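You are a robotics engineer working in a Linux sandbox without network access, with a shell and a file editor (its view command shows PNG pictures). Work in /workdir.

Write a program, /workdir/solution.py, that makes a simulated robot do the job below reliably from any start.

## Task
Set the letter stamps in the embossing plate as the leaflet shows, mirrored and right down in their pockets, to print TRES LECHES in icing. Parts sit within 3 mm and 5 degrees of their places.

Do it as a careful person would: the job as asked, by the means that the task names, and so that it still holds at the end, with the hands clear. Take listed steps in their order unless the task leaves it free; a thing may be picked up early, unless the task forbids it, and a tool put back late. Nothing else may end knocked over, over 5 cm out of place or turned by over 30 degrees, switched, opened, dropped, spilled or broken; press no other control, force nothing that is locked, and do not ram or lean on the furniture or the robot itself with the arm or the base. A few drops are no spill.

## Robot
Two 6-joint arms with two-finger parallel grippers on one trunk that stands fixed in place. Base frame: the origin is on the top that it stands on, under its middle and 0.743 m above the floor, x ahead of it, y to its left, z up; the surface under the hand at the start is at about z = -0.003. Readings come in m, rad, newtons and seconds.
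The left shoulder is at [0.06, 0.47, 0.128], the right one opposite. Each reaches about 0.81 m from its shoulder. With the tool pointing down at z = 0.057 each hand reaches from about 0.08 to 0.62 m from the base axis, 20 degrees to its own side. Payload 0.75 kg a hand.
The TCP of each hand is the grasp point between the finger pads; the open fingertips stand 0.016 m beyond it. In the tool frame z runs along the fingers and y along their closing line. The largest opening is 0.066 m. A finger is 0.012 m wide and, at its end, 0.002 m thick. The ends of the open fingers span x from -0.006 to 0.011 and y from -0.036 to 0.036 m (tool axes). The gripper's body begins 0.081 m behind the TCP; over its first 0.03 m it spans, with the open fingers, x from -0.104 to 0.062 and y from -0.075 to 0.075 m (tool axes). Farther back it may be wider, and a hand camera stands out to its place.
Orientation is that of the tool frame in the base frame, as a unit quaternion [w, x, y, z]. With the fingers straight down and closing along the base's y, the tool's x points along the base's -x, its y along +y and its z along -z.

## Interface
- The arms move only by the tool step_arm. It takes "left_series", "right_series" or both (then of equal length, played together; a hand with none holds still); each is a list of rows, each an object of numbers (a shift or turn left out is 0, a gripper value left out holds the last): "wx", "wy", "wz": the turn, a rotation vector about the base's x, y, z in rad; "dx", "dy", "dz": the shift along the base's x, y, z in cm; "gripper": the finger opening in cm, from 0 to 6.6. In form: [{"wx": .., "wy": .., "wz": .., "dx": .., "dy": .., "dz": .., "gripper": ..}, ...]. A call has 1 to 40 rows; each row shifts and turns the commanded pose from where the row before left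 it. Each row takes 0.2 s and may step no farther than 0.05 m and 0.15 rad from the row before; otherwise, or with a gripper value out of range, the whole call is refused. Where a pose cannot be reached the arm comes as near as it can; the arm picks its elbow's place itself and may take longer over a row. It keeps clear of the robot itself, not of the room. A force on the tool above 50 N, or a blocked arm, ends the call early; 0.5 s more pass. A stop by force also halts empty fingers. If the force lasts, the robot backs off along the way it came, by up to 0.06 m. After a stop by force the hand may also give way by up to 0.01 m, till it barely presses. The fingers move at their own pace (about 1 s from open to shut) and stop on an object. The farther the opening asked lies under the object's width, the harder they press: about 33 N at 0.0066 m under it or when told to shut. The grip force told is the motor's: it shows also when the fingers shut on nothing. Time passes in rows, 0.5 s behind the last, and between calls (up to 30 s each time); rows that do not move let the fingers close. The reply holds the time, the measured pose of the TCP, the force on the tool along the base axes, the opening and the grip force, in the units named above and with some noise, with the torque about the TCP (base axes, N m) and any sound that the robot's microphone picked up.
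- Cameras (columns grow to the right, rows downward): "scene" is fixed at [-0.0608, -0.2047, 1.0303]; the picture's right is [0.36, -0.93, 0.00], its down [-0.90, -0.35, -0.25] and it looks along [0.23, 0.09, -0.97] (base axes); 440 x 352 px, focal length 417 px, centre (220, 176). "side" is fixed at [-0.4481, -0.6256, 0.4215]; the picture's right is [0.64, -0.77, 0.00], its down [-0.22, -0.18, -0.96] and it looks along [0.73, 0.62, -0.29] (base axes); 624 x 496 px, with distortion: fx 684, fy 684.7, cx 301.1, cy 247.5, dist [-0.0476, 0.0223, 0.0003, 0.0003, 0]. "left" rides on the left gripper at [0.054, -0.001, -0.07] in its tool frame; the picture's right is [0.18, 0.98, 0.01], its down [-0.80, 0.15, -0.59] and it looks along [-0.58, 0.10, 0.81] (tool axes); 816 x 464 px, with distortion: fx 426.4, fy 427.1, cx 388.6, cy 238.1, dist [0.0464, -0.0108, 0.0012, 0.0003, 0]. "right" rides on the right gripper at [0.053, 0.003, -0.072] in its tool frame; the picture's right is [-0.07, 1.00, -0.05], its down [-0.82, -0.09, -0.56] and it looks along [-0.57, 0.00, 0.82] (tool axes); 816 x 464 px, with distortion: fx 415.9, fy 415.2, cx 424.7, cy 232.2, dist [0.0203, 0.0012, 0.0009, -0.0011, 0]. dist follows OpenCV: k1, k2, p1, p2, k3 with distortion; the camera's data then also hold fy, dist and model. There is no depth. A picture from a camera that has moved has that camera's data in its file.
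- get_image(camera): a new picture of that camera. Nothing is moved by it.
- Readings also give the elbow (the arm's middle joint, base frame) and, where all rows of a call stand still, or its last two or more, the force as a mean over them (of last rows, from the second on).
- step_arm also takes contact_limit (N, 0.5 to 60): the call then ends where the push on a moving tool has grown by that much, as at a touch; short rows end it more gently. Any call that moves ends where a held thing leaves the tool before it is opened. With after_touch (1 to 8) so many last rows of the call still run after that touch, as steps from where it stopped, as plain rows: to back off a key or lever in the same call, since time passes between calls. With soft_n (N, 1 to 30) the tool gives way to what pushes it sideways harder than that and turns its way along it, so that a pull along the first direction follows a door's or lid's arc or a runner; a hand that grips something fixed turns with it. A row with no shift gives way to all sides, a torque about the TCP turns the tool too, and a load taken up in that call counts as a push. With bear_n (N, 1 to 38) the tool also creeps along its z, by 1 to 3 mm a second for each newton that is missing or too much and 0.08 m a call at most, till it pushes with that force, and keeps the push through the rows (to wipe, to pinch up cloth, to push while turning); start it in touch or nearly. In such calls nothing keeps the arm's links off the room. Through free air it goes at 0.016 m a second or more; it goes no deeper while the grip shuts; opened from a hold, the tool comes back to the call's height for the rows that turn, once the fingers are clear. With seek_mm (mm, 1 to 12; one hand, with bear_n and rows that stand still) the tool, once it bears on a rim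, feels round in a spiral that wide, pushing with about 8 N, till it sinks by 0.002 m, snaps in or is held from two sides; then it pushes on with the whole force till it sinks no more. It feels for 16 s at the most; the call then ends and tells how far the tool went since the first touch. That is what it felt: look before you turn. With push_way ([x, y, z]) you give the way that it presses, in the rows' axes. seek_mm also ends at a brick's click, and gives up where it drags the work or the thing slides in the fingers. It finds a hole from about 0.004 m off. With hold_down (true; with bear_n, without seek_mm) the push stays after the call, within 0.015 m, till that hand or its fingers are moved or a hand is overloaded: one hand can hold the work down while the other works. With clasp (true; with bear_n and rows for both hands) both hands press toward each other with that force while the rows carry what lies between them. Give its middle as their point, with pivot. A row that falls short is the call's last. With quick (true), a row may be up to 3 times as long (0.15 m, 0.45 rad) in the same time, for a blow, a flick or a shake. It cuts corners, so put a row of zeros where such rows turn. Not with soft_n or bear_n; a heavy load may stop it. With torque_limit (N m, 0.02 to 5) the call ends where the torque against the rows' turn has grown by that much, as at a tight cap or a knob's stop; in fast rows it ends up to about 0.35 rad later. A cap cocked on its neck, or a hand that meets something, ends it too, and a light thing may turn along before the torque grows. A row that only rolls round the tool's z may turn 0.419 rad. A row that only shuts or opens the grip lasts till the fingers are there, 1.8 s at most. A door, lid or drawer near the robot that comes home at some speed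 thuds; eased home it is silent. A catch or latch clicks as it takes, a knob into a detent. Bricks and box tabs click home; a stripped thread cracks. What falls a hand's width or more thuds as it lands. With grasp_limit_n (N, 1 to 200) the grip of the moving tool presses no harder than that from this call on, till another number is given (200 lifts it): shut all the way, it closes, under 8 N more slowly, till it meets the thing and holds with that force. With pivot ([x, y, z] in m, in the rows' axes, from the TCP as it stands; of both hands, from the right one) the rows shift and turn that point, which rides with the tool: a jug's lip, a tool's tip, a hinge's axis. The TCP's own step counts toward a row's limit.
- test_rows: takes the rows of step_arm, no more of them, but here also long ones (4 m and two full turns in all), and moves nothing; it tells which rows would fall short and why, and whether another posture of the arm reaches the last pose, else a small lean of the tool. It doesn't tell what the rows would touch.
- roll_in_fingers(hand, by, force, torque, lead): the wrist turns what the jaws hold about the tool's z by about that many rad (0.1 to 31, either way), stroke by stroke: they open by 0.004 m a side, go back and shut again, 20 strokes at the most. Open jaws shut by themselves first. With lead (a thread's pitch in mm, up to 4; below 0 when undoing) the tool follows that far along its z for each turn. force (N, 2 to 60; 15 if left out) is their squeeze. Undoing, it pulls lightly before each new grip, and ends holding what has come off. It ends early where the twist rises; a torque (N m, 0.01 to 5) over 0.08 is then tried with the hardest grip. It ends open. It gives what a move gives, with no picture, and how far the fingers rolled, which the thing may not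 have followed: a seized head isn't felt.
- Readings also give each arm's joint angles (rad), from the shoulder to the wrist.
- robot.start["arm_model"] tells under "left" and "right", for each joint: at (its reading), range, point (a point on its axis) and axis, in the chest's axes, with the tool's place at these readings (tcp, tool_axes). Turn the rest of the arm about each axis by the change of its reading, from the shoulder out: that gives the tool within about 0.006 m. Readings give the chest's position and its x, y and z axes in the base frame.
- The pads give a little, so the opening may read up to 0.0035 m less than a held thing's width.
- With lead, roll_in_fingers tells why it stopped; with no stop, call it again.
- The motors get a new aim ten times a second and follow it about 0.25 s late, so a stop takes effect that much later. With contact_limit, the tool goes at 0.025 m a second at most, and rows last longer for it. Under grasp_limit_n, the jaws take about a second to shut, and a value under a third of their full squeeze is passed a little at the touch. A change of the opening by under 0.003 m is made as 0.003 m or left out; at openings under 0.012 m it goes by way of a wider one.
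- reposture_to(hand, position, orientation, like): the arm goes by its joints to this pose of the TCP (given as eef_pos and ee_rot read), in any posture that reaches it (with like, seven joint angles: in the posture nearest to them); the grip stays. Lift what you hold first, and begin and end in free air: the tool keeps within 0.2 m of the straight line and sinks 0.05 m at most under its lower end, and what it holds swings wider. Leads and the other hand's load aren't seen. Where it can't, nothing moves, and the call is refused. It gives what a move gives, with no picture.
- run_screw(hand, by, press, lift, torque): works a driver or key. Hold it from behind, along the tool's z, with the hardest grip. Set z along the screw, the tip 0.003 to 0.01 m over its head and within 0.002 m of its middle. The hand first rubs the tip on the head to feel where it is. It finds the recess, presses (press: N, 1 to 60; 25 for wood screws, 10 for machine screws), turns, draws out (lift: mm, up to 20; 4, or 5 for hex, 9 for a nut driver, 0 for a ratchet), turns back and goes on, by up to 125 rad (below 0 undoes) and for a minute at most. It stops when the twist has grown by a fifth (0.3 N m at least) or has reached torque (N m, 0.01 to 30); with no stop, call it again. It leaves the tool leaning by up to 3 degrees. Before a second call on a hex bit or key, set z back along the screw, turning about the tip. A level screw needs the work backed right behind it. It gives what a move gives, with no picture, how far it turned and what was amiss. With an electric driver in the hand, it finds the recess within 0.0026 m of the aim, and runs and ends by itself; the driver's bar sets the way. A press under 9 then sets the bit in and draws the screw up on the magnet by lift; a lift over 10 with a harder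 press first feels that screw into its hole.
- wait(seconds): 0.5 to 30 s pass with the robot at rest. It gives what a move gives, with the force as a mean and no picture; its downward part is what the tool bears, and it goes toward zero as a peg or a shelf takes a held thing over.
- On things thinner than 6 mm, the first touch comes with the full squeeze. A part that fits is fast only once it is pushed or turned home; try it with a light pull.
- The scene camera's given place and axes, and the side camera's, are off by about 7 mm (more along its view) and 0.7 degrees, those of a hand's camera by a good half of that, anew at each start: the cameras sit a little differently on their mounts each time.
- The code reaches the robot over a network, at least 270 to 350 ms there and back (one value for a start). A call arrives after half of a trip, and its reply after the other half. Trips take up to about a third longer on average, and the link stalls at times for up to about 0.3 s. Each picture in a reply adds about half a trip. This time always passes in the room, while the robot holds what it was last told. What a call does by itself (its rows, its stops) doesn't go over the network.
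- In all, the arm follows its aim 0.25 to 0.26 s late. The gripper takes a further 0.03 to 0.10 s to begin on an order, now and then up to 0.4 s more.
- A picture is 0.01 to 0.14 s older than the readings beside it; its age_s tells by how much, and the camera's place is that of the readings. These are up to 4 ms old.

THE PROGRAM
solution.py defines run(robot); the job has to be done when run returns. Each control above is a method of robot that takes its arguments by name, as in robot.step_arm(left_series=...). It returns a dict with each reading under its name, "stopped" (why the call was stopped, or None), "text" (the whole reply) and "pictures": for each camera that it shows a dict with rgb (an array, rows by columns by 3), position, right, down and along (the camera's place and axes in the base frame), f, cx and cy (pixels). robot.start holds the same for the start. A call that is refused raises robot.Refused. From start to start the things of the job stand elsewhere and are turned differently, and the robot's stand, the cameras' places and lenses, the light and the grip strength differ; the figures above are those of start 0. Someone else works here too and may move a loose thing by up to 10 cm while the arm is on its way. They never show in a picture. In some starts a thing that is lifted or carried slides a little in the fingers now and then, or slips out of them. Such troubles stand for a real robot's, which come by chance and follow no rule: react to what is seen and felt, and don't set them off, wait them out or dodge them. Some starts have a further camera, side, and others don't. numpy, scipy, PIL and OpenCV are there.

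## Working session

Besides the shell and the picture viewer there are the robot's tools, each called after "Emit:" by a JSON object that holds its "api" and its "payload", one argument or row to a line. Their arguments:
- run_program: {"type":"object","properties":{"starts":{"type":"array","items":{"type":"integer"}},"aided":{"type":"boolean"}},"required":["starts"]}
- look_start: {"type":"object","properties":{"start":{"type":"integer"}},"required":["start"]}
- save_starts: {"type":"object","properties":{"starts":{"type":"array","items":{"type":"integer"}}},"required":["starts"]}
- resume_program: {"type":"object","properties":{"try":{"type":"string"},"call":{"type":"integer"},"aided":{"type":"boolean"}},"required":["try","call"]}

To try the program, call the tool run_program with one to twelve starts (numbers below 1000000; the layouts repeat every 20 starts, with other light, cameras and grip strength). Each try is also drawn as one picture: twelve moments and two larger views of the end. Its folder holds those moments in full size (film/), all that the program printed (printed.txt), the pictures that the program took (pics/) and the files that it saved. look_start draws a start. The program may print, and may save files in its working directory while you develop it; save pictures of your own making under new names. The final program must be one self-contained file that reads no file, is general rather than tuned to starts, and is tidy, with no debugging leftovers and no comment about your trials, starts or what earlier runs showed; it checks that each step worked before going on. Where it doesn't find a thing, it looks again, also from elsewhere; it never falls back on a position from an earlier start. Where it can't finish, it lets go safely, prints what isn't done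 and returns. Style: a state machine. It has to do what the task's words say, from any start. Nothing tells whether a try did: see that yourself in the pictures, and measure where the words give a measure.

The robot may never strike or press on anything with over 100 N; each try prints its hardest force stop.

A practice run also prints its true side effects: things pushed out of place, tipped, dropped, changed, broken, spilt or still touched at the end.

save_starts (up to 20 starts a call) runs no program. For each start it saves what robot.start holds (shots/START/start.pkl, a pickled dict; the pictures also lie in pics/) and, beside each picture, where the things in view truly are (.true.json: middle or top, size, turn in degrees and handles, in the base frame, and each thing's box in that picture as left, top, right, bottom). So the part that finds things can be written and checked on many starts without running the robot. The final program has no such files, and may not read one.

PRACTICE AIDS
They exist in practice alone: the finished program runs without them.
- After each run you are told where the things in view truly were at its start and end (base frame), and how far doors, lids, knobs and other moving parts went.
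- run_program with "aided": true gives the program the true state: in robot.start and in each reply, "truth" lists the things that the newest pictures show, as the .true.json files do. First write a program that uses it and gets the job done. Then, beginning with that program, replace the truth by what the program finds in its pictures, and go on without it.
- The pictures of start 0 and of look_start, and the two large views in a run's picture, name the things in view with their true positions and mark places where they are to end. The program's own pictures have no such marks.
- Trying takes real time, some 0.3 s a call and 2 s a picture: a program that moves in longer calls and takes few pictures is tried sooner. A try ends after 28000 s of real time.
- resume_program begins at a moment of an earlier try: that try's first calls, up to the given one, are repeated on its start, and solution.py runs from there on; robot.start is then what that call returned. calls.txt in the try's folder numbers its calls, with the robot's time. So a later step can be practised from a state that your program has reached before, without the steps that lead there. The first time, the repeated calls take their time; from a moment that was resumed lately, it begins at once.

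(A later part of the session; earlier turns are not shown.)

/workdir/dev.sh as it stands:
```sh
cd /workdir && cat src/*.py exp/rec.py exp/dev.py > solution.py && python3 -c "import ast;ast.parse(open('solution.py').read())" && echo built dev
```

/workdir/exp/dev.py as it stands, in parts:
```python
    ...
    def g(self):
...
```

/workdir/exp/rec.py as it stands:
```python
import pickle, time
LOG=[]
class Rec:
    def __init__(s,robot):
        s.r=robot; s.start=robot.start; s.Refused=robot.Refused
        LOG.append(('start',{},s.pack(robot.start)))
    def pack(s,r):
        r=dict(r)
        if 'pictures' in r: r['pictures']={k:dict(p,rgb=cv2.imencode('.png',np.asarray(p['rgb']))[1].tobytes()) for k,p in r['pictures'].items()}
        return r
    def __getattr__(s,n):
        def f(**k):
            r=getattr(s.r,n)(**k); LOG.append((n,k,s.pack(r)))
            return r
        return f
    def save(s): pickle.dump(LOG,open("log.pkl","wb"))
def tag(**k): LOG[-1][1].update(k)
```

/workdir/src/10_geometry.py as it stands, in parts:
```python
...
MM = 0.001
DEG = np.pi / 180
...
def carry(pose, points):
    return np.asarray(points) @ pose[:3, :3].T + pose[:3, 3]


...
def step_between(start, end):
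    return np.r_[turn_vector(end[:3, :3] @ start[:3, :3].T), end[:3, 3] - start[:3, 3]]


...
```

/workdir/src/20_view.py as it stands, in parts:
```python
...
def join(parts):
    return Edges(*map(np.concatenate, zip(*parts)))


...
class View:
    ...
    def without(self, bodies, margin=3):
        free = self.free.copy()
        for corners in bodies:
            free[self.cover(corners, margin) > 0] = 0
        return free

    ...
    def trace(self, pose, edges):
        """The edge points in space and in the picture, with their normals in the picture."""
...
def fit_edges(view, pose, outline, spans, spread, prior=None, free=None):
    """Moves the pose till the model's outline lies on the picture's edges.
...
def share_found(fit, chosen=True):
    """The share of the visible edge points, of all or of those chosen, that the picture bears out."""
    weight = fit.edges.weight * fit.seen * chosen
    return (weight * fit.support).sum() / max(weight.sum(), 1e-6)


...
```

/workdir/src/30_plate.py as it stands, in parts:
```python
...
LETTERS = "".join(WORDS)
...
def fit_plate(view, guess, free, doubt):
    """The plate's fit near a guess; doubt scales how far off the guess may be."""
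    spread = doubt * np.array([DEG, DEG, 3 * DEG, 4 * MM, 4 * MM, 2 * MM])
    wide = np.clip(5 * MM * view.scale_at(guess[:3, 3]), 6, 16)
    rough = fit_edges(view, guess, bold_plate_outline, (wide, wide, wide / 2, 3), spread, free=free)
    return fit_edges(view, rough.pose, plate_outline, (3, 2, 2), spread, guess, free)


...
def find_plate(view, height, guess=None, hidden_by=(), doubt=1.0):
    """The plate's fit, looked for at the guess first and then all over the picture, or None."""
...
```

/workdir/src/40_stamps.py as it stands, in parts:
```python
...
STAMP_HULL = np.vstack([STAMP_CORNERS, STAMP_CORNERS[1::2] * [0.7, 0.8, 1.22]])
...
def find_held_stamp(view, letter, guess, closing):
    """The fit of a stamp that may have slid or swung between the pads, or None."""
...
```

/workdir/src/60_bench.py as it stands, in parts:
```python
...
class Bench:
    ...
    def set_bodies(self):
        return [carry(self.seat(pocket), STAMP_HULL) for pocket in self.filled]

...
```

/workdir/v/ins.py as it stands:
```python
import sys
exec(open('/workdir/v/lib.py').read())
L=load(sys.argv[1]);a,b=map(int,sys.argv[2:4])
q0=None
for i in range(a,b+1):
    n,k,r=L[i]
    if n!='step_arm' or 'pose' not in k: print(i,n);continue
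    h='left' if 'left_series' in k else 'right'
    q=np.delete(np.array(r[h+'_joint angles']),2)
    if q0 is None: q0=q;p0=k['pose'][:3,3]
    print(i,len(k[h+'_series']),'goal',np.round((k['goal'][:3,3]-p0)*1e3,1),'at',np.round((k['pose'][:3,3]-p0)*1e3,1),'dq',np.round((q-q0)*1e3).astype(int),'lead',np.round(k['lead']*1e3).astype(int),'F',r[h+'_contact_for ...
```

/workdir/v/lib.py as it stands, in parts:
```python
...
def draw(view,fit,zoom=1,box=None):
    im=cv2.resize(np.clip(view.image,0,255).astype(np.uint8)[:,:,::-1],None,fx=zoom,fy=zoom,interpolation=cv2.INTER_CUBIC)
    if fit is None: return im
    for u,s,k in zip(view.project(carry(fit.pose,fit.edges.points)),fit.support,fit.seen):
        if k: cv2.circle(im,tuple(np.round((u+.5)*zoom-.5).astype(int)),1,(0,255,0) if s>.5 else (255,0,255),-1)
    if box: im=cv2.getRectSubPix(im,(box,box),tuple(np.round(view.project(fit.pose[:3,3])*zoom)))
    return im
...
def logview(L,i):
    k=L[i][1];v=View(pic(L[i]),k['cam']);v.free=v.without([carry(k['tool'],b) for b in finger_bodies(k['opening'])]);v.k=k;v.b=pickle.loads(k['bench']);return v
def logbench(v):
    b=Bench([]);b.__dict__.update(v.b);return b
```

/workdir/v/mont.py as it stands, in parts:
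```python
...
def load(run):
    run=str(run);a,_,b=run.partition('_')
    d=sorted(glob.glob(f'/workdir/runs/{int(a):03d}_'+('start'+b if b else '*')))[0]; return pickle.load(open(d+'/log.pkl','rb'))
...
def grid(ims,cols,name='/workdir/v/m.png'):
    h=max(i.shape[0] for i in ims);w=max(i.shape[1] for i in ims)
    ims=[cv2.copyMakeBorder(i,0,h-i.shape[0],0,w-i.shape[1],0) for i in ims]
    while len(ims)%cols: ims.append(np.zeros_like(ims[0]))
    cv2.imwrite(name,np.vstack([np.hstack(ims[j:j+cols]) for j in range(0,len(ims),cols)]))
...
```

Emit:
{"api": "run_program", "payload": {
  "starts": [40,46,47,48,53,54,56,57]
}}

```text
start 40: the program ran to its end; ended at 1030 s after 584 calls; force stops 0; side effects: none; picture: runs/009_start40/film.png
truly, at the start (base frame, m): embossing plate middle [0.223, 0.034, 0.007], turned -87.0 degrees; letter t stamp middle [0.24, 0.236, 0.015], turned 53.0 degrees; letter r stamp middle [0.249, -0.244, 0.016], turned 23.0 degrees; letter e stamp middle [0.19, -0.393, 0.007], turned -49.0 degrees; letter s stamp middle [0.14, 0.311, 0.016], turned -60.0 degrees; letter l stamp middle [0.21, 0.38, 0.015], turned -97.0 degrees; letter e stamp middle [0.317, -0.32, 0.009], turned 79.0 degrees; letter c stamp middle [0.272, 0.208, 0.016], turned 127.0 degrees; letter h stamp middle [0.14, -0.229, 0.015], turned -91.0 degrees; letter e stamp middle [0.227, 0.334, 0.015], turned -66.0 degrees; letter s stamp middle [0.304, -0.167, 0.016], turned -3.0 degrees; letter board middle [0.196, -0.233, 0.001], turned -95.0 degrees; letter a stamp middle [0.145, -0.167, 0.016], turned 85.0 degrees; embosser leaflet middle [0.47, -0.034, 0.139], turned -98.0 degrees; stamp board middle [0.231, 0.28, 0.001], turned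 -99.0 degrees; letter p stamp middle [0.165, 0.228, 0.016], turned -91.0 degrees
truly, at the end (base frame, m): embossing plate middle [0.223, 0.034, 0.007], turned -87.0 degrees; letter t stamp middle [0.253, -0.006, 0.019], turned -87.0 degrees; letter r stamp middle [0.251, 0.021, 0.019], turned -87.0 degrees; letter e stamp middle [0.19, -0.393, 0.007], turned -49.0 degrees; letter s stamp middle [0.249, 0.075, 0.019], turned -87.0 degrees; letter l stamp middle [0.198, -0.035, 0.019], turned -87.0 degrees; letter e stamp middle [0.317, -0.32, 0.009], turned 79.0 degrees; letter c stamp middle [0.272, 0.208, 0.016], turned 127.0 degrees; letter h stamp middle [0.14, -0.229, 0.015], turned -91.0 degrees; letter e stamp middle [0.25, 0.049, 0.019], turned -87.0 degrees; letter s stamp middle [0.304, -0.167, 0.016], turned -3.0 degrees; stamp board middle [0.231, 0.28, 0.001], turned -99.0 degrees; letter p stamp middle [0.165, 0.228, 0.016], turned -91.0 degrees; letter board middle [0.196, -0.233, 0.001], turned -95.0 degrees; letter a stamp middle [0.145, -0.167, 0.016], turned 85.0 degrees
The hand could not be taken clear: the right arm did not get where it was sent
Not done: the fingers did not get down beside stamp E. Not set: E (pocket 6), C (pocket 7), H (pocket 8), E (pocket 9), S (pocket 10).

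start 46: the program ran to its end; ended at 1326 s after 699 calls; force stops 0; side effects: none; picture: runs/009_start46/film.png
truly, at the start (base frame, m): embossing plate middle [0.291, 0.016, 0.003], turned -87.0 degrees; letter t stamp middle [0.428, -0.137, 0.003], turned -158.0 degrees; letter r stamp middle [0.131, 0.14, 0.004], turned 89.0 degrees; letter e stamp middle [0.21, -0.277, 0.008], turned -129.0 degrees; letter s stamp middle [0.363, 0.209, 0.012], turned -29.0 degrees; letter l stamp middle [0.282, 0.45, 0.003], turned -87.0 degrees; letter e stamp middle [0.367, -0.326, 0.012], turned 122.0 degrees; letter c stamp middle [0.334, 0.234, 0.012], turned 137.0 degrees; letter h stamp middle [0.238, -0.174, 0.012], turned 5.0 degrees; letter e stamp middle [0.337, 0.346, 0.008], turned -35.0 degrees; letter s stamp middle [0.298, -0.247, 0.012], turned 137.0 degrees; letter a stamp middle [0.269, -0.178, 0.012], turned 86.0 degrees; embosser leaflet middle [0.571, 0.032, 0.117], turned -98.0 degrees; letter board middle [0.316, -0.237, -0.002], turned -94.0 degrees; letter p stamp middle [0.241, 0.197, 0.012], turned -87.0 degrees; stamp board middle [0.297, 0.247, -0.002], turned -95.0 degrees
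truly, at the end (base frame, m): embossing plate middle [0.289, 0.016, 0.003], turned -86.0 degrees; letter t stamp middle [0.32, -0.022, 0.015], turned -86.0 degrees; letter r stamp middle [0.318, 0.005, 0.016], turned -85.0 degrees; letter e stamp middle [0.264, -0.026, 0.015], turned -86.0 degrees; letter s stamp middle [0.314, 0.059, 0.016], turned -85.0 degrees; letter l stamp middle [0.267, -0.053, 0.015], turned -86.0 degrees; letter e stamp middle [0.259, 0.055, 0.015], turned -86.0 degrees; letter c stamp middle [0.263, 0.001, 0.016], turned -85.0 degrees; letter h stamp middle [0.261, 0.028, 0.015], turned 94.0 degrees; letter e stamp middle [0.317, 0.032, 0.015], turned -86.0 degrees; letter s stamp middle [0.256, 0.082, 0.016], turned -86.0 degrees; stamp board middle [0.297, 0.247, -0.002], turned -95.0 degrees; letter p stamp middle [0.24, 0.196, 0.012], turned -87.0 degrees; letter board middle [0.316, -0.237, -0.002], turned -93.0 degrees; letter a stamp middle [0.269, -0.178, 0.012], turned 87.0 degrees
All stamps of TRES LECHES are set.

start 47: the program ran to its end; ended at 1464 s after 687 calls; force stops 0; side effects: none; picture: runs/009_start47/film.png
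truly, at the start (base frame, m): embossing plate middle [0.241, 0.048, 0.001], turned -94.0 degrees; letter t stamp middle [0.223, -0.153, 0.009], turned -94.0 degrees; letter r stamp middle [0.206, 0.268, 0.01], turned -54.0 degrees; letter e stamp middle [0.1, -0.34, 0.001], turned 5.0 degrees; letter s stamp middle [0.343, 0.239, 0.006], turned -146.0 degrees; letter l stamp middle [0.101, 0.276, 0.001], turned 68.0 degrees; letter e stamp middle [0.277, -0.373, 0.001], turned 178.0 degrees; letter c stamp middle [0.286, 0.268, 0.01], turned 51.0 degrees; letter h stamp middle [0.088, -0.165, 0.009], turned 145.0 degrees; letter e stamp middle [0.217, 0.382, 0.005], turned 174.0 degrees; letter s stamp middle [0.195, -0.218, 0.01], turned 50.0 degrees; embosser leaflet middle [0.492, -0.036, 0.121], turned -90.0 degrees; letter p stamp middle [0.177, 0.214, 0.01], turned -86.0 degrees; stamp board middle [0.236, 0.27, -0.005], turned -94.0 degrees; letter board middle [0.175, -0.215, -0.005], turned -99.0 degrees; letter a stamp middle [0.131, -0.147, 0.01], turned 81.0 degrees
truly, at the end (base frame, m): embossing plate middle [0.241, 0.048, 0.001], turned -95.0 degrees; letter t stamp middle [0.265, 0.005, 0.013], turned -94.0 degrees; letter r stamp middle [0.268, 0.032, 0.013], turned -94.0 degrees; letter e stamp middle [0.1, -0.34, 0.001], turned 5.0 degrees; letter s stamp middle [0.272, 0.085, 0.013], turned 85.0 degrees; letter l stamp middle [0.147, 0.04, 0.001], turned 0.0 degrees; letter e stamp middle [0.277, -0.373, 0.001], turned 178.0 degrees; letter c stamp middle [0.285, 0.269, 0.01], turned 51.0 degrees; letter h stamp middle [0.088, -0.165, 0.009], turned 145.0 degrees; letter e stamp middle [0.269, 0.059, 0.013], turned -95.0 degrees; letter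 s stamp middle [0.195, -0.218, 0.01], turned 50.0 degrees; stamp board middle [0.235, 0.271, -0.005], turned -93.0 degrees; letter p stamp middle [0.177, 0.214, 0.01], turned -85.0 degrees; letter board middle [0.175, -0.215, -0.005], turned -99.0 degrees; letter a stamp middle [0.131, -0.147, 0.01], turned 81.0 degrees
Not done: stamp L could not be measured against the plate. Not set: L (pocket 5), E (pocket 6), C (pocket 7), H (pocket 8), E (pocket 9), S (pocket 10).

start 48: the program ran to its end; ended at 1279 s after 665 calls; force stops 0; side effects: none; picture: runs/009_start48/film.png
truly, at the start (base frame, m): embossing plate middle [0.356, -0.049, 0.009], turned -89.0 degrees; letter t stamp middle [0.351, -0.286, 0.017], turned -127.0 degrees; letter r stamp middle [0.221, 0.231, 0.017], turned 177.0 degrees; letter e stamp middle [0.303, -0.377, 0.017], turned 107.0 degrees; letter s stamp middle [0.417, 0.212, 0.017], turned 38.0 degrees; letter l stamp middle [0.393, -0.326, 0.017], turned -87.0 degrees; letter e stamp middle [0.28, 0.288, 0.017], turned -59.0 degrees; letter c stamp middle [0.324, -0.236, 0.017], turned 59.0 degrees; letter h stamp middle [0.207, -0.329, 0.013], turned 152.0 degrees; letter e stamp middle [0.323, 0.263, 0.017], turned -156.0 degrees; letter s stamp middle [0.308, 0.337, 0.017], turned 69.0 degrees; embosser leaflet middle [0.597, -0.061, 0.133], turned -99.0 degrees; letter a stamp middle [0.25, -0.236, 0.017], turned 99.0 degrees; stamp board middle [0.319, 0.26, 0.003], turned -89.0 degrees; letter p stamp middle [0.263, 0.197, 0.017], turned -81.0 degrees; letter board middle [0.316, -0.288, 0.003], turned -81.0 degrees
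truly, at the end (base frame, m): embossing plate middle [0.36, -0.045, 0.009], turned -89.0 degrees; letter t stamp middle [0.389, -0.085, 0.021], turned -89.0 degrees; letter r stamp middle [0.388, -0.058, 0.021], turned -89.0 degrees; letter e stamp middle [0.388, -0.031, 0.021], turned -89.0 degrees; letter s stamp middle [0.388, -0.004, 0.021], turned 91.0 degrees; letter l stamp middle [0.333, -0.113, 0.021], turned -89.0 degrees; letter e stamp middle [0.332, -0.005, 0.021], turned -89.0 degrees; letter c stamp middle [0.333, -0.059, 0.021], turned -89.0 degrees; letter h stamp middle [0.332, -0.032, 0.021], turned 91.0 degrees; letter e stamp middle [0.333, -0.086, 0.021], turned -89.0 degrees; letter s stamp middle [0.331, 0.022, 0.021], turned 91.0 degrees; letter board middle [0.316, -0.288, 0.003], turned -81.0 degrees; letter a stamp middle [0.25, -0.236, 0.017], turned 99.0 degrees; stamp board middle [0.319, 0.26, 0.003], turned -89.0 degrees; letter p stamp middle [0.263, 0.197, 0.017], turned -81.0 degrees
All stamps of TRES LECHES are set.

start 53: the program ran to its end; ended at 1306 s after 669 calls; force stops 0; side effects: none; picture: runs/009_start53/film.png
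truly, at the start (base frame, m): embossing plate middle [0.316, -0.01, 0.007], turned -79.0 degrees; letter t stamp middle [0.407, -0.243, 0.015], turned -141.0 degrees; letter r stamp middle [0.03, 0.117, 0.007], turned 69.0 degrees; letter e stamp middle [0.335, -0.263, 0.015], turned -20.0 degrees; letter s stamp middle [0.329, 0.183, 0.015], turned -5.0 degrees; letter l stamp middle [0.178, 0.365, 0.007], turned -174.0 degrees; letter e stamp middle [0.425, -0.343, 0.007], turned -100.0 degrees; letter c stamp middle [0.343, 0.229, 0.015], turned 105.0 degrees; letter h stamp middle [0.259, -0.252, 0.015], turned 20.0 degrees; letter e stamp middle [0.421, 0.369, 0.007], turned 20.0 degrees; letter s stamp middle [0.24, -0.333, 0.015], turned 165.0 degrees; letter p stamp middle [0.245, 0.175, 0.015], turned -81.0 degrees; letter board middle [0.321, -0.283, 0.001], turned -104.0 degrees; stamp board middle [0.297, 0.234, 0.001], turned -89.0 degrees; letter a stamp middle [0.283, -0.215, 0.015], turned 76.0 degrees; embosser leaflet middle [0.569, -0.003, 0.125], turned -89.0 degrees
truly, at the end (base frame, m): embossing plate middle [0.316, -0.01, 0.007], turned -79.0 degrees; letter t stamp middle [0.351, -0.044, 0.019], turned -78.0 degrees; letter r stamp middle [0.346, -0.018, 0.019], turned -79.0 degrees; letter e stamp middle [0.296, -0.055, 0.019], turned -78.0 degrees; letter s stamp middle [0.335, 0.035, 0.019], turned 102.0 degrees; letter l stamp middle [0.301, -0.081, 0.019], turned -79.0 degrees; letter e stamp middle [0.28, 0.025, 0.019], turned -78.0 degrees; letter c stamp middle [0.291, -0.029, 0.019], turned -78.0 degrees; letter h stamp middle [0.286, -0.002, 0.019], turned -79.0 degrees; letter e stamp middle [0.34, 0.009, 0.019], turned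 -78.0 degrees; letter s stamp middle [0.275, 0.051, 0.019], turned -78.0 degrees; letter board middle [0.321, -0.283, 0.001], turned -104.0 degrees; stamp board middle [0.297, 0.234, 0.001], turned -89.0 degrees; letter a stamp middle [0.283, -0.215, 0.015], turned 76.0 degrees; letter p stamp middle [0.245, 0.175, 0.015], turned -81.0 degrees
All stamps of TRES LECHES are set.

start 54: the program ran to its end; ended at 1305 s after 648 calls; force stops 0; side effects: none; picture: runs/009_start54/film.png
truly, at the start (base frame, m): embossing plate middle [0.369, -0.049, 0.003], turned -95.0 degrees; letter t stamp middle [0.375, -0.21, 0.011], turned -74.0 degrees; letter r stamp middle [0.257, 0.24, 0.003], turned 158.0 degrees; letter e stamp middle [0.236, -0.357, 0.011], turned 106.0 degrees; letter s stamp middle [0.31, -0.237, 0.012], turned -60.0 degrees; letter l stamp middle [0.442, 0.411, 0.003], turned 11.0 degrees; letter e stamp middle [0.383, -0.431, 0.003], turned -140.0 degrees; letter c stamp middle [0.217, -0.239, 0.012], turned -18.0 degrees; letter h stamp middle [0.433, 0.19, 0.011], turned 148.0 degrees; letter e stamp middle [0.471, 0.285, 0.011], turned 106.0 degrees; letter s stamp middle [0.391, 0.264, 0.012], turned -137.0 degrees; letter p stamp middle [0.319, 0.172, 0.012], turned -93.0 degrees; letter a stamp middle [0.245, -0.206, 0.012], turned 83.0 degrees; stamp board middle [0.386, 0.223, -0.003], turned -101.0 degrees; letter board middle [0.294, -0.275, -0.003], turned -97.0 degrees; embosser leaflet middle [0.652, -0.09, 0.118], turned -94.0 degrees
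truly, at the end (base frame, m): embossing plate middle [0.369, -0.049, 0.003], turned -95.0 degrees; letter t stamp middle [0.393, -0.091, 0.015], turned -95.0 degrees; letter r stamp middle [0.396, -0.064, 0.015], turned -95.0 degrees; letter e stamp middle [0.398, -0.037, 0.015], turned -95.0 degrees; letter s stamp middle [0.4, -0.01, 0.015], turned -95.0 degrees; letter l stamp middle [0.335, -0.113, 0.015], turned -95.0 degrees; letter e stamp middle [0.337, -0.087, 0.015], turned -95.0 degrees; letter c stamp middle [0.339, -0.06, 0.015], turned -95.0 degrees; letter h stamp middle [0.342, -0.033, 0.015], turned -95.0 degrees; letter e stamp middle [0.344, -0.005, 0.015], turned -95.0 degrees; letter s stamp middle [0.347, 0.021, 0.015], turned 85.0 degrees; letter board middle [0.294, -0.275, -0.003], turned -97.0 degrees; letter a stamp middle [0.245, -0.206, 0.012], turned 83.0 degrees; stamp board middle [0.386, 0.223, -0.003], turned -101.0 degrees; letter p stamp middle [0.319, 0.172, 0.012], turned -93.0 degrees
All stamps of TRES LECHES are set.

start 56: the program ran to its end; ended at 1222 s after 648 calls; force stops 0; side effects: none; picture: runs/009_start56/film.png
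truly, at the start (base frame, m): embossing plate middle [0.343, -0.087, 0.001], turned -89.0 degrees; letter t stamp middle [0.319, -0.333, 0.01], turned -81.0 degrees; letter r stamp middle [0.258, 0.187, 0.01], turned -132.0 degrees; letter e stamp middle [0.245, -0.346, 0.01], turned 159.0 degrees; letter s stamp middle [0.445, 0.162, 0.01], turned -132.0 degrees; letter l stamp middle [0.168, 0.318, 0.002], turned 127.0 degrees; letter e stamp middle [0.372, -0.361, 0.01], turned 78.0 degrees; letter c stamp middle [0.302, -0.406, 0.01], turned -110.0 degrees; letter h stamp middle [0.344, 0.205, 0.01], turned 160.0 degrees; letter e stamp middle [0.315, 0.295, 0.01], turned 52.0 degrees; letter s stamp middle [0.406, -0.291, 0.01], turned 8.0 degrees; letter p stamp middle [0.286, 0.133, 0.01], turned -87.0 degrees; stamp board middle [0.347, 0.19, -0.004], turned -95.0 degrees; letter a stamp middle [0.25, -0.268, 0.01], turned 91.0 degrees; letter board middle [0.308, -0.328, -0.004], turned -89.0 degrees; embosser leaflet middle [0.583, -0.128, 0.117], turned -91.0 degrees
truly, at the end (base frame, m): embossing plate middle [0.342, -0.085, 0.001], turned -89.0 degrees; letter t stamp middle [0.37, -0.125, 0.014], turned -89.0 degrees; letter r stamp middle [0.37, -0.098, 0.014], turned -89.0 degrees; letter e stamp middle [0.369, -0.071, 0.014], turned -89.0 degrees; letter s stamp middle [0.313, -0.018, 0.014], turned -89.0 degrees; letter l stamp middle [0.315, -0.153, 0.014], turned -89.0 degrees; letter e stamp middle [0.314, -0.126, 0.014], turned -89.0 degrees; letter c stamp middle [0.314, -0.099, 0.014], turned -89.0 degrees; letter h stamp middle [0.313, -0.072, 0.014], turned 91.0 degrees; letter e stamp middle [0.313, -0.046, 0.014], turned -89.0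 degrees; letter s stamp middle [0.369, -0.045, 0.014], turned -89.0 degrees; letter board middle [0.308, -0.328, -0.004], turned -89.0 degrees; letter a stamp middle [0.25, -0.268, 0.01], turned 91.0 degrees; stamp board middle [0.347, 0.19, -0.004], turned -95.0 degrees; letter p stamp middle [0.286, 0.133, 0.01], turned -87.0 degrees
All stamps of TRES LECHES are set.

start 57: the program ran to its end; ended at 1174 s after 609 calls; force stops 0; side effects: none; picture: runs/009_start57/film.png
truly, at the start (base frame, m): embossing plate middle [0.28, -0.079, 0.001], turned -89.0 degrees; letter t stamp middle [0.321, 0.125, 0.01], turned 71.0 degrees; letter r stamp middle [0.23, -0.387, 0.011], turned -61.0 degrees; letter e stamp middle [0.313, -0.314, 0.01], turned 90.0 degrees; letter s stamp middle [0.372, -0.216, 0.011], turned 145.0 degrees; letter l stamp middle [0.222, 0.329, 0.002], turned -14.0 degrees; letter e stamp middle [0.239, -0.456, 0.002], turned 63.0 degrees; letter c stamp middle [0.278, 0.212, 0.011], turned -78.0 degrees; letter h stamp middle [0.221, -0.333, 0.01], turned -86.0 degrees; letter e stamp middle [0.095, 0.181, 0.002], turned -68.0 degrees; letter s stamp middle [0.161, 0.209, 0.011], turned -34.0 degrees; stamp board middle [0.246, 0.202, -0.004], turned -84.0 degrees; letter board middle [0.285, -0.306, -0.004], turned -86.0 degrees; letter a stamp middle [0.227, -0.251, 0.01], turned 94.0 degrees; letter p stamp middle [0.198, 0.137, 0.011], turned -76.0 degrees; door lever middle [0.675, 0.796, 0.272], turned to -0.0 degrees (shut 0.0, open 40.0)
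truly, at the end (base frame, m): embossing plate middle [0.279, -0.078, 0.001], turned -89.0 degrees; letter t stamp middle [0.308, -0.118, 0.014], turned -89.0 degrees; letter r stamp middle [0.308, -0.091, 0.014], turned -89.0 degrees; letter e stamp middle [0.252, -0.118, 0.014], turned -89.0 degrees; letter s stamp middle [0.307, -0.037, 0.014], turned -89.0 degrees; letter l stamp middle [0.253, -0.146, 0.014], turned -89.0 degrees; letter e stamp middle [0.307, -0.064, 0.014], turned -90.0 degrees; letter c stamp middle [0.252, -0.092, 0.014], turned -89.0 degrees; letter h stamp middle [0.251, -0.065, 0.014], turned 91.0 degrees; letter e stamp middle [0.251, -0.038, 0.014], turned -88.0 degrees; letter s stamp middle [0.25, -0.01, 0.014], turned -89.0 degrees; letter board middle [0.285, -0.306, -0.004], turned -86.0 degrees; letter a stamp middle [0.227, -0.251, 0.01], turned 94.0 degrees; stamp board middle [0.246, 0.202, -0.004], turned -84.0 degrees; letter p stamp middle [0.198, 0.137, 0.011], turned -76.0 degrees
truly, parts that move: door lever turns from 0 (shut) to 40 (open) degrees: -0 at the start, -0 to -0 on the way, -0 at the end
All stamps of TRES LECHES are set.
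```

```bash
cd /workdir; grep -n "SETBACK" runs/009_start40/trace.txt | head -3; grep -B4 -A12 -m1 "SETBACK" runs/009_start40/trace.txt | cut -c1-330; echo ......; grep -B6 -A14 -m1 "SETBACK" runs/009_start47/trace.txt | cut -c1-250
```

```text
12:[126-130] grasp SETBACK stamp R was not where it had been seen
53:[363-373] grasp SETBACK the fingers did not get down beside stamp E
57:[379-389] grasp SETBACK the fingers did not get down beside stamp E
   seat 119 0 T True (-1.3 0.5 0.1)(0.0 0.2 1.4) 0.93 0.96
[115-119] release plate (221.0 32.7 15.4) yaw -87 tilt 0 cpu 0 -> choose
[120-125] locate R (246.4 -244.0 12.4) yaw 22 tilt 0 read True cpu 2 -> decide
[126-125] decide right cost 0.0/0.0 final True w 24 open 38 pitch 0 to (249.7 20.6 17.4) yaw -87 tilt 0 cpu 0 -> grasp
[126-130] grasp SETBACK stamp R was not where it had been seen
[131-132] recover  cpu 0 -> choose
[133-135] locate  cpu 0 -> choose
[136-138] locate R (250.0 -166.1 13.9) yaw 21 tilt 0 read True cpu 2 -> decide
[139-138] decide right cost 0.0/0.0 final True w 24 open 38 pitch 0 to (249.7 20.6 17.4) yaw -87 tilt 0 cpu 0 -> grasp
[139-152] grasp hold (-0.1 -0.1 0.2)(-0.5 0.0 0.6) w 0.0228 cpu 0 -> carry_over
[154-159] aim hold (-1.5 -0.2 -0.4)(-0.5 -0.0 -0.8) w 0.0228 miss (0.0 -0.1 0.2)(-0.0 -0.3 14.0) cpu 2 -> insert
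[160-174] insert 15 (0.8 0.1 0.0) (0.7 1.0 13.1) (1.0 0.6 10.4) (0.4 -1.3 7.3) (-0.5 -0.5 7.6) (-0.4 -0.3 7.2) (-0.6 0.0 6.1) (0.8 0.5 6.2) (0.8 0.6 6.2) (0.8 0.6 6.1) (0.2 -0.0 4.9) (0.1 -0.3 4.1) (0.3 0.2 3.5) (0.5 0.3 1.6) (0.3 0.0 0.2) (0.5 0.3 0.1) cpu 0 -> release
   seat 179 1 R True (-1.0 -0.9 -0.0)(0.2 -0.4 0.2) 0.91 0.96
[175-179] release plate (220.2 34.1 15.1) yaw -87 tilt 0 cpu 0 -> choose
[180-185] locate E (224.9 333.3 13.4) yaw -66 tilt 0 read True cpu 1 -> decide
[186-185] decide left cost 0.0/0.0 final True w 24 open 38 pitch 0 to (247.4 49.0 17.2) yaw -87 tilt 0 cpu 0 -> grasp
[186-199] grasp hold (0.1 0.3 0.4)(-0.3 0.0 0.5) w 0.0228 cpu 0 -> carry_over
......
   seat 247 3 S True (0.9 0.7 0.2)(0.2 -0.2 -0.3) 0.94 0.95
[243-247] release plate (244.1 46.2 10.5) yaw -95 tilt 0 cpu 0 -> choose
[248-253] locate  cpu 4 -> choose
[254-257] locate L (104.7 275.7 1.3) yaw 68 tilt 0 read True cpu 1 -> decide
[258-257] decide left cost 0.0/0.0 final True w 24 open 38 pitch 0 to (210.7 -18.7 12.7) yaw -95 tilt 0 cpu 0 -> grasp
[258-271] grasp hold (0.0 -0.4 0.4)(0.5 0.0 -0.0) w 0.0229 cpu 0 -> carry_over
[273-275] aim SETBACK stamp L could not be measured against the plate
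[276-277] recover  cpu 0 -> carry_over
[279-287] put_down  cpu 0 -> choose
[288-290] locate L (149.4 41.5 1.3) yaw 1 tilt 1 read True cpu 1 -> decide
[291-290] decide left cost 0.0/0.0 final True w 24 open 38 pitch 0 to (210.7 -18.7 12.7) yaw -95 tilt 0 cpu 0 -> grasp
[291-304] grasp hold (0.6 -0.2 0.1)(-0.7 0.0 -1.6) w 0.0229 cpu 0 -> carry_over
[306-308] aim SETBACK stamp L could not be measured against the plate
[309-310] recover  cpu 0 -> carry_over
[312-320] put_down  cpu 0 -> choose
[321-323] locate L (149.5 41.0 1.0) yaw 0 tilt 1 read True cpu 1 -> decide
[324-323] decide left cost 0.0/0.0 final True w 24 open 38 pitch 0 to (210.7 -18.7 12.7) yaw -95 tilt 0 cpu 0 -> grasp
[324-337] grasp hold (0.0 0.1 -0.1)(0.4 0.0 -0.3) w 0.0229 cpu 0 -> carry_over
[339-341] aim SETBACK stamp L could not be measured against the plate
[342-343] recover  cpu 0 -> carry_over
[345-354] put_down  cpu 0 -> choose
```

```bash
cd /workdir && cat > v/sum.py <<'E'
import sys,glob,re
from collections import Counter
for d in sorted(glob.glob(f'/workdir/runs/{int(sys.argv[1]):03d}_*')):
    T=open(d+'/trace.txt').read().split('\n')
    ins=[l.split()[2]+('!' if 'try_again' in l else '') for l in T if '] insert' in l and 'SETBACK' not in l]
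    sb=Counter(re.sub(r'^\[\S+\] ','',l)[:70] for l in T if 'SETBACK' in l)
    first={}
    for l in T:
        if 'SETBACK' in l: first.setdefault(re.sub(r'^\[\S+\] ','',l)[:70],l.split()[0])
    print(d.split('start')[-1],'ins',' '.join(ins),'| putdowns',sum('] put_down' in l for l in T),'aim-again',sum('] aim' in l and 'try_again' in l for l in T),'notseated',[l.split()[1]+l.split()[3] for l in T if ' False ' in l and 'seat' in l],'lost',[l.split()[0] for l in T if '] locate' in l and '-> choose' in l],'surveys',sum('] survey' in l for l in T),'text',sum('TEXT' in l for l in T),[(first[k],k,n) for k,n in sb.items()])
E
python3 v/sum.py 9
```

```text
40 ins 17 15 23 14 27! 10 | putdowns 0 aim-again 0 notseated [] lost ['[133-135]'] surveys 0 text 0 [('[126-130]', 'grasp SETBACK stamp R was not where it had been seen', 1), ('[363-373]', 'grasp SETBACK the fingers did not get down beside stamp E', 14)]
46 ins 19 28! 16! 26 13 16 25 15 12 15 14 24 | putdowns 1 aim-again 3 notseated ['694H'] lost ['[73-76]', '[77-79]'] surveys 0 text 0 [('[442-441]', 'try_again SETBACK stamp E could not be lined up with its pocket', 1)]
47 ins 17 10 11 14 | putdowns 13 aim-again 0 notseated [] lost ['[248-253]'] surveys 0 text 0 [('[273-275]', 'aim SETBACK stamp L could not be measured against the plate', 13)]
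48 ins 14 17 22 16 9 15 13 5! 11 12 9 | putdowns 1 aim-again 3 notseated ['661H', '661S'] lost ['[280-282]', '[283-286]'] surveys 1 text 0 [('[273-277]', 'grasp SETBACK stamp L was not where it had been seen', 1), ('[561-560]', 'try_again SETBACK stamp E could not be lined up with its pocket', 1)]
53 ins 12 13! 17 14 11 9 10 15 10 28 10 18 | putdowns 2 aim-again 0 notseated ['229E', '665H', '665E', '665S'] lost [] surveys 0 text 0 [('[332-334]', 'aim SETBACK stamp L could not be measured against the plate', 1), ('[597-599]', 'aim SETBACK stamp S could not be measured against the plate', 1)]
54 ins 12 12 14 14 6! 14 14 8 9 9! 19! 20 18 | putdowns 1 aim-again 0 notseated ['644H', '644S'] lost [] surveys 0 text 0 [('[123-133]', 'grasp SETBACK the fingers did not get down beside stamp R', 1), ('[256-260]', 'grasp SETBACK stamp S was not where it had been seen', 1)]
56 ins 22 23 38 28 19! 11 12 11 14! 14 21 12 | putdowns 0 aim-again 1 notseated ['644H'] lost [] surveys 0 text 0 []
57 ins 6! 19 12 9 15 14 14 26 15 10 11 | putdowns 2 aim-again 0 notseated ['605H', '605S'] lost [] surveys 0 text 0 [('[143-147]', 'grasp SETBACK stamp R was not where it had been seen', 1), ('[298-300]', 'aim SETBACK stamp L could not be measured against the plate', 1), ('[304-306]', 'put_down SETBACK something lay where a stamp was to be put down', 1)]
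```

```bash
cd /workdir && sed -n 50,58p runs/009_start40/trace.txt | cut -c1-250; OMP_NUM_THREADS=1 python3 v/ins.py 9_40 360 376; sed -n 360,366p runs/009_start40/calls.txt | cut -c1-300; grep -B2 -A5 "123-133" runs/009_start54/trace.txt | cut -c1-200;  OMP_NUM_THREADS=1 python3 v/ins.py 9_54 123 135
```

```text
   SHORT ["right hand out of reach, approached as far as the arm can: row 1 (row 1: the arm would meet the robot's body; short by 0.008 m and 0.017 rad)"]
   SHORT ["right hand out of reach, approached as far as the arm can: row 1 (row 1: the arm would meet the robot's body; short by 0.006 m and 0.017 rad)"]
   SHORT ["right hand out of reach, approached as far as the arm can: row 1 (row 1: the arm would meet the robot's body; short by 0.003 m and 0.017 rad)"]
[363-373] grasp SETBACK the fingers did not get down beside stamp E
[374-375] recover  cpu 0 -> choose
[376-378] locate E (187.3 -392.3 3.8) yaw -49 tilt 0 read True cpu 1 -> decide
[379-378] decide right cost 0.0/0.0 final True w 24 open 38 pitch 0 to (195.3 -9.1 17.3) yaw -87 tilt 0 cpu 0 -> grasp
[379-389] grasp SETBACK the fingers did not get down beside stamp E
[390-391] recover  cpu 0 -> choose
360 19 goal [-2.1 -2.9 -8.9] at [0. 0. 0.] dq [0 0 0 0 0 0] lead [ 10  -8  17  -9 -26   9] F [4.2, 0.9, 2.1]
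361 step_arm
362 get_image
363 4 goal [-19.7  24.6 -27.9] at [-16.6  27.4 -17.8] dq [206   4  61   1 -80  56] lead [ 13   0  17  -5 -28  13] F [1.4, 0.2, 3.9]
364 step_arm
365 5 goal [-19.6  24.7 -43.9] at [-16.7  28.2 -33.4] dq [ 206   38  100    6 -151   54] lead [ 14   2  18 -11 -34  16] F [0.6, -1.5, 4.1]
366 6 goal [-19.5  24.8 -53.9] at [-18.3  26.4 -44.8] dq [ 216   70  124   -6 -192   63] lead [ 23  40  31 -23 -61  27] F [0.7, -0.7, 4.4]
367 get_image
368 step_arm
369 6 goal [-19.2  24.6 -64. ] at [-18.3  26.4 -44.8] dq [ 216   70  124   -6 -192   63] lead [  33  117   62  -37 -136   18] F [0.2, -0.5, 5.5]
370 6 goal [-19.2  24.7 -72. ] at [-18.3  26.4 -44.8] dq [ 216   70  124   -6 -192   63] lead [  42  183  109  -51 -198    9] F [0.0, -0.3, 5.1]
371 4 goal [-19.2  24.7 -77. ] at [-18.3  26.4 -44.8] dq [ 216   70  124   -6 -192   63] lead [  52  201  138  -65 -226   -1] F [1.2, -1.1, 6.5]
372 4 goal [-19.2  24.7 -83. ] at [-18.3  26.4 -44.8] dq [ 216   70  124   -6 -192   63] lead [  62  223  149  -79 -260  -10] F [-0.4, 0.0, 4.4]
373 4 goal [-19.2  24.7 -88. ] at [-18.3  26.4 -44.8] dq [ 216   70  124   -6 -192   63] lead [  72  243  159  -93 -289  -19] F [0.6, -1.2, 4.4]
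374 20 goal [-18.3  26.4 -36.3] at [-11.9  30.   -3.2] dq [219  10   5 -11 -24  86] lead [  71  117  180  -77 -208  -39] F [1.5, 0.4, -6.1]
375 4 goal [-18.3  26.4 -27.8] at [-10.3  31.    4.1] dq [218   9 -19 -11   4  77] lead [  69  102  182  -73 -193  -53] F [0.7, 0.8, -6.3]
376 4 goal [ -1.3  -3.5 -15. ] at [ 6.   5.9 18.4] dq [ 47  28 -80 -23  76  47] lead [  28   95  189  -72 -191  -88] F [-4.6, -1.3, -5.3]
360 646.2 s step_arm
361 648.2 s step_arm
362 648.5 s get_image
363 650.8 s step_arm
364 652.4 s step_arm
365 654.2 s step_arm
366 655.6 s step_arm
[114-122] locate R (242.8 247.3 -1.2) yaw -82 tilt 90 read True cpu 5 -> decide
[123-122] decide left cost 12.8/1.4 final False w 24 open 38 pitch 60 to (240.0 20.0 4.5) yaw 180 tilt 20 cpu 10 -> grasp
[123-133] grasp SETBACK the fingers did not get down beside stamp R
[134-135] recover  cpu 0 -> choose
[136-138] locate R (242.5 246.5 -0.7) yaw -33 tilt 90 read True cpu 2 -> decide
[139-138] decide left cost 12.8/1.4 final False w 24 open 38 pitch 60 to (240.0 20.0 4.5) yaw 180 tilt 20 cpu 9 -> grasp
[139-152] grasp hold (-0.0 0.6 -0.4)(1.9 0.0 -0.6) w 0.0236 cpu 2 -> carry_over
[154-163] put_down  cpu 0 -> choose
123 22 goal [ 0.7 -0.4 -5. ] at [0. 0. 0.] dq [0 0 0 0 0 0] lead [ -1   2  27  44 -44 -39] F [1.3, -4.7, 2.3]
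124 step_arm
125 6 goal [  7.8  -2.7 -28.8] at [  5.7  -2.5 -23.4] dq [ -26   79   38  -87 -113   80] lead [  4  14  19  56 -38 -58] F [-2.2, -1.3, 5.0]
126 7 goal [ 12.6  -4.2 -37.5] at [ 11.   -3.1 -37.8] dq [ -52  131   63 -173 -190  160] lead [  7  18  17  67 -40 -69] F [-1.7, -1.0, 4.3]
127 get_image
128 step_arm
129 7 goal [ 17.2  -4.2 -47.9] at [ 16.2  -3.6 -48.9] dq [ -92  170   78 -230 -265  183] lead [  7  17  17  80 -41 -78] F [-0.5, -2.1, 4.4]
130 6 goal [ 20.9  -5.5 -54.8] at [ 18.8  -4.  -56.1] dq [-113  199   78 -249 -298  183] lead [   0   20   16  123  -37 -131] F [-1.2, 2.4, 2.0]
131 5 goal [ 23.3  -6.4 -59.2] at [ 20.5  -5.7 -60.2] dq [-113  224   78 -297 -312  237] lead [   3   22   16  110  -37 -107] F [-0.8, 0.3, 4.1]
132 6 goal [ 26.   -7.4 -64.4] at [ 21.4  -6.8 -66.8] dq [-117  255   78 -344 -332  275] lead [  14   19   14  109  -38 -109] F [-0.7, -0.1, 4.3]
133 5 goal [ 28.4  -8.2 -68.8] at [ 24.6  -4.9 -71.8] dq [-137  276   80 -366 -353  303] lead [  10   21    7  125  -31 -118] F [-1.7, 3.2, 2.5]
134 7 goal [ 24.6  -4.9 -38.2] at [ 26.3  -0.2 -43.8] dq [-146  166   42 -126 -237   29] lead [  1   2   3  71 -33 -74] F [-0.2, 0.1, -8.5]
135 7 goal [24.6 -4.9 -4.7] at [29.3 -5.4 -3.7] dq [-146   51  -26   11 -110 -138] lead [ -8 -10  14  56 -38 -62] F [1.6, 0.3, -7.4]
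```

```bash
cd /workdir && cat > v/t1.py <<'E'
exec(open('/workdir/v/lib.py').read())
ims=[]
for a in sys.argv[1:]:
    run,i=a.split(':');i=int(i)
    L=load(run)
    v=logview(L,i);b=logbench(v);k=v.k
    guess=k['tool']@k['hold'];letter=LETTERS[k['pocket']]
    keep=fit_stamp;got=[]
    fit_stamp=lambda *a:(got.append(keep(*a)),got[-1])[1]
    fit=find_held_stamp(v,letter,guess,k['tool'][:3,1]);fit_stamp=keep;g=got[-1];st=g.edges.polarity!=0;pr=g.edges.weight==1
    print(a,fit is not None,'strokes',(g.seen&st).sum(),st.sum(),share_found(g,st),'profile',(g.seen&pr).sum(),share_found(g,pr),share_found(g),np.round(step_between(guess,g.pose)*1e3,1))
    f=find_plate(v,b.plate[2,3],b.plate,b.set_bodies()+[carry(g.pose,STAMP_HULL)]);print('  plate',f is not None)
    ims.append(draw(v,g,2,400))
grid(ims,4)
E
OMP_NUM_THREADS=1 python3 v/t1.py 9_47:275 9_53:334 9_53:599 9_57:300
```

```text
9_47:275 True strokes 26 26 0.9184426675875652 profile 46 0.9797455312476846 0.944471399407413 [6.8 5.4 5.1 0.3 0.8 0.2]
  plate False
9_53:334 False strokes 26 26 0.48883389504644825 profile 36 0.9040193152358492 0.7831865269192622 [ 35.   35.5 -24.9   0.6  -0.4  -0.6]
  plate True
9_53:599 True strokes 44 46 0.9245820145489567 profile 44 0.9839072751453203 0.9553847720562502 [11.3  1.9 -6.5  0.   0.2  1. ]
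  plate False
9_57:300 False strokes 26 26 0.21132661730945054 profile 33 0.8715644203225719 0.6510354091833565 [91.7 14.9 -5.   0.2 -0.2 -0.6]
  plate True
```

View /workdir/v/m.png

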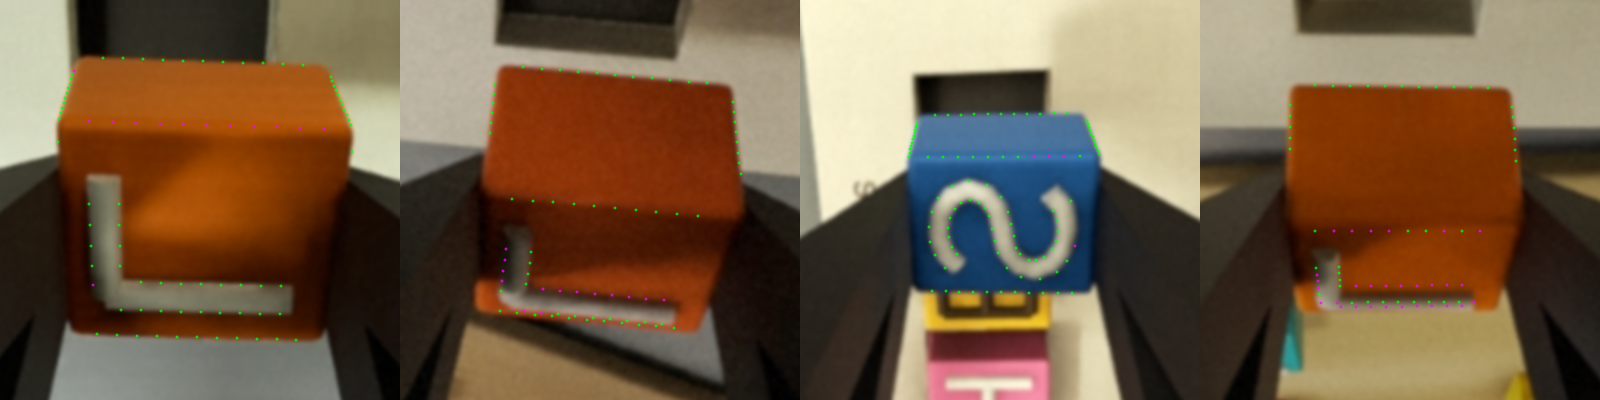

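```bash
cd /workdir && cat > v/t2.py <<'E'
exec(open('/workdir/v/lib.py').read())
ims=[]
for a in sys.argv[1:]:
    run,i=a.split(':');i=int(i)
    L=load(run)
    v=logview(L,i);b=logbench(v);k=v.k
    free=v.without(b.set_bodies()+([carry(k['tool']@k['hold'],STAMP_HULL)] if k['hold'] is not None else []))
    f=fit_plate(v,b.plate,free,1)
    print(a,f.support.sum(),share_found(f),share_found(f,f.edges.polarity==0),np.round(step_between(b.plate,f.pose)*1e3,1))
    im=draw(v,f);im[free==0]//=2;ims.append(im)
grid(ims,2)
E
OMP_NUM_THREADS=1 python3 v/t2.py 9_47:275 9_53:599
```

```text
9_47:275 16.11480717014876 0.8299048577724254 0.9979791049502974 [ 3.  -2.2  3.7 -0.8  0.1 -0.7]
9_53:599 58.820388195247006 0.6455646332052194 0.7326552924312167 [21.1 22.9 20.8  1.5  1.4 -1. ]
```

View /workdir/v/m.png

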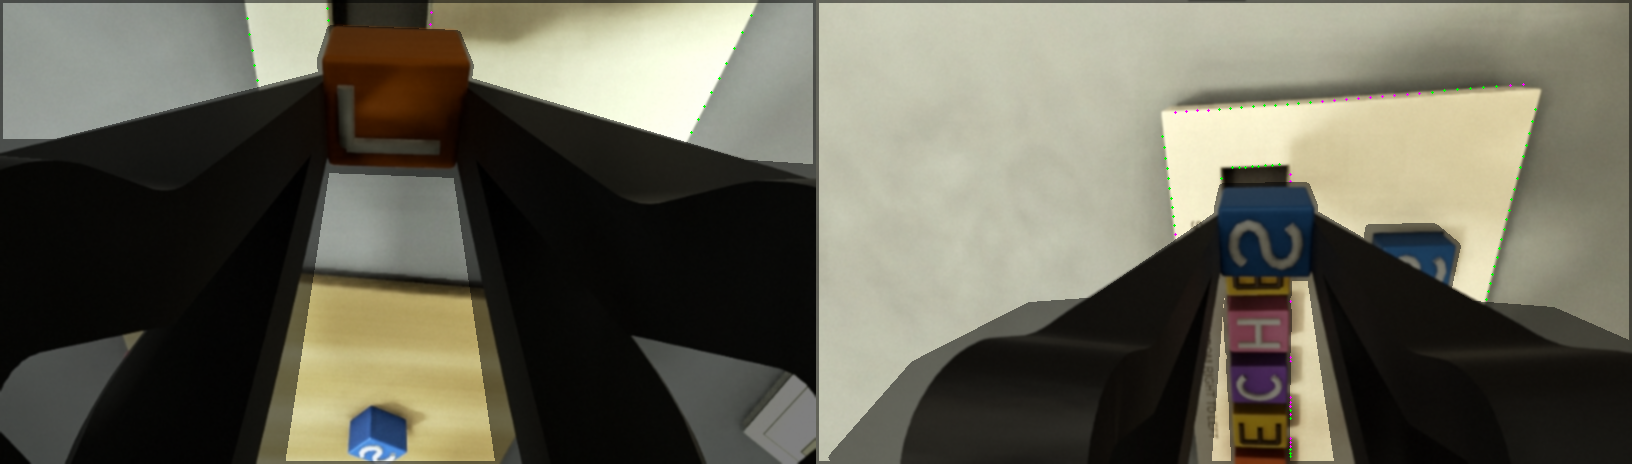

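```bash
cd /workdir && cat > v/t3.py <<'E'
exec(open('/workdir/v/lib.py').read())
ims=[]
for a,boxes in (('9_47:275',[(300,0,460,100)]),('9_53:599',[(340,90,500,190),(360,270,520,370),(580,60,740,160)])):
    run,i=a.split(':');i=int(i)
    L=load(run)
    v=logview(L,i);b=logbench(v);k=v.k
    free=v.without(b.set_bodies()+([carry(k['tool']@k['hold'],STAMP_HULL)] if k['hold'] is not None else []))
    f=fit_edges(v,b.plate,plate_outline,(5,3,2,2),np.array([DEG, DEG, 3 * DEG, 4 * MM, 4 * MM, 2 * MM]),free=free)
    print(a,f.support.sum(),share_found(f),share_found(f,f.edges.polarity==0),np.round(step_between(b.plate,f.pose)*1e3,1))
    im=draw(v,f,4);im0=draw(v,f._replace(pose=b.plate),4)
    for x0,y0,x1,y1 in boxes: ims+=[im0[4*y0:4*y1,4*x0:4*x1],im[4*y0:4*y1,4*x0:4*x1]]
grid(ims,2)
E
OMP_NUM_THREADS=1 python3 v/t3.py
```

```text
9_47:275 16.110743086498424 0.8295539483243886 0.9979499507043071 [ 3.  -2.2  3.7 -0.8  0.1 -0.7]
9_53:599 67.61928238569689 0.9590987171936003 0.9751777899317624 [-0.  10.   1.6  0.2  0.4  0.5]
```

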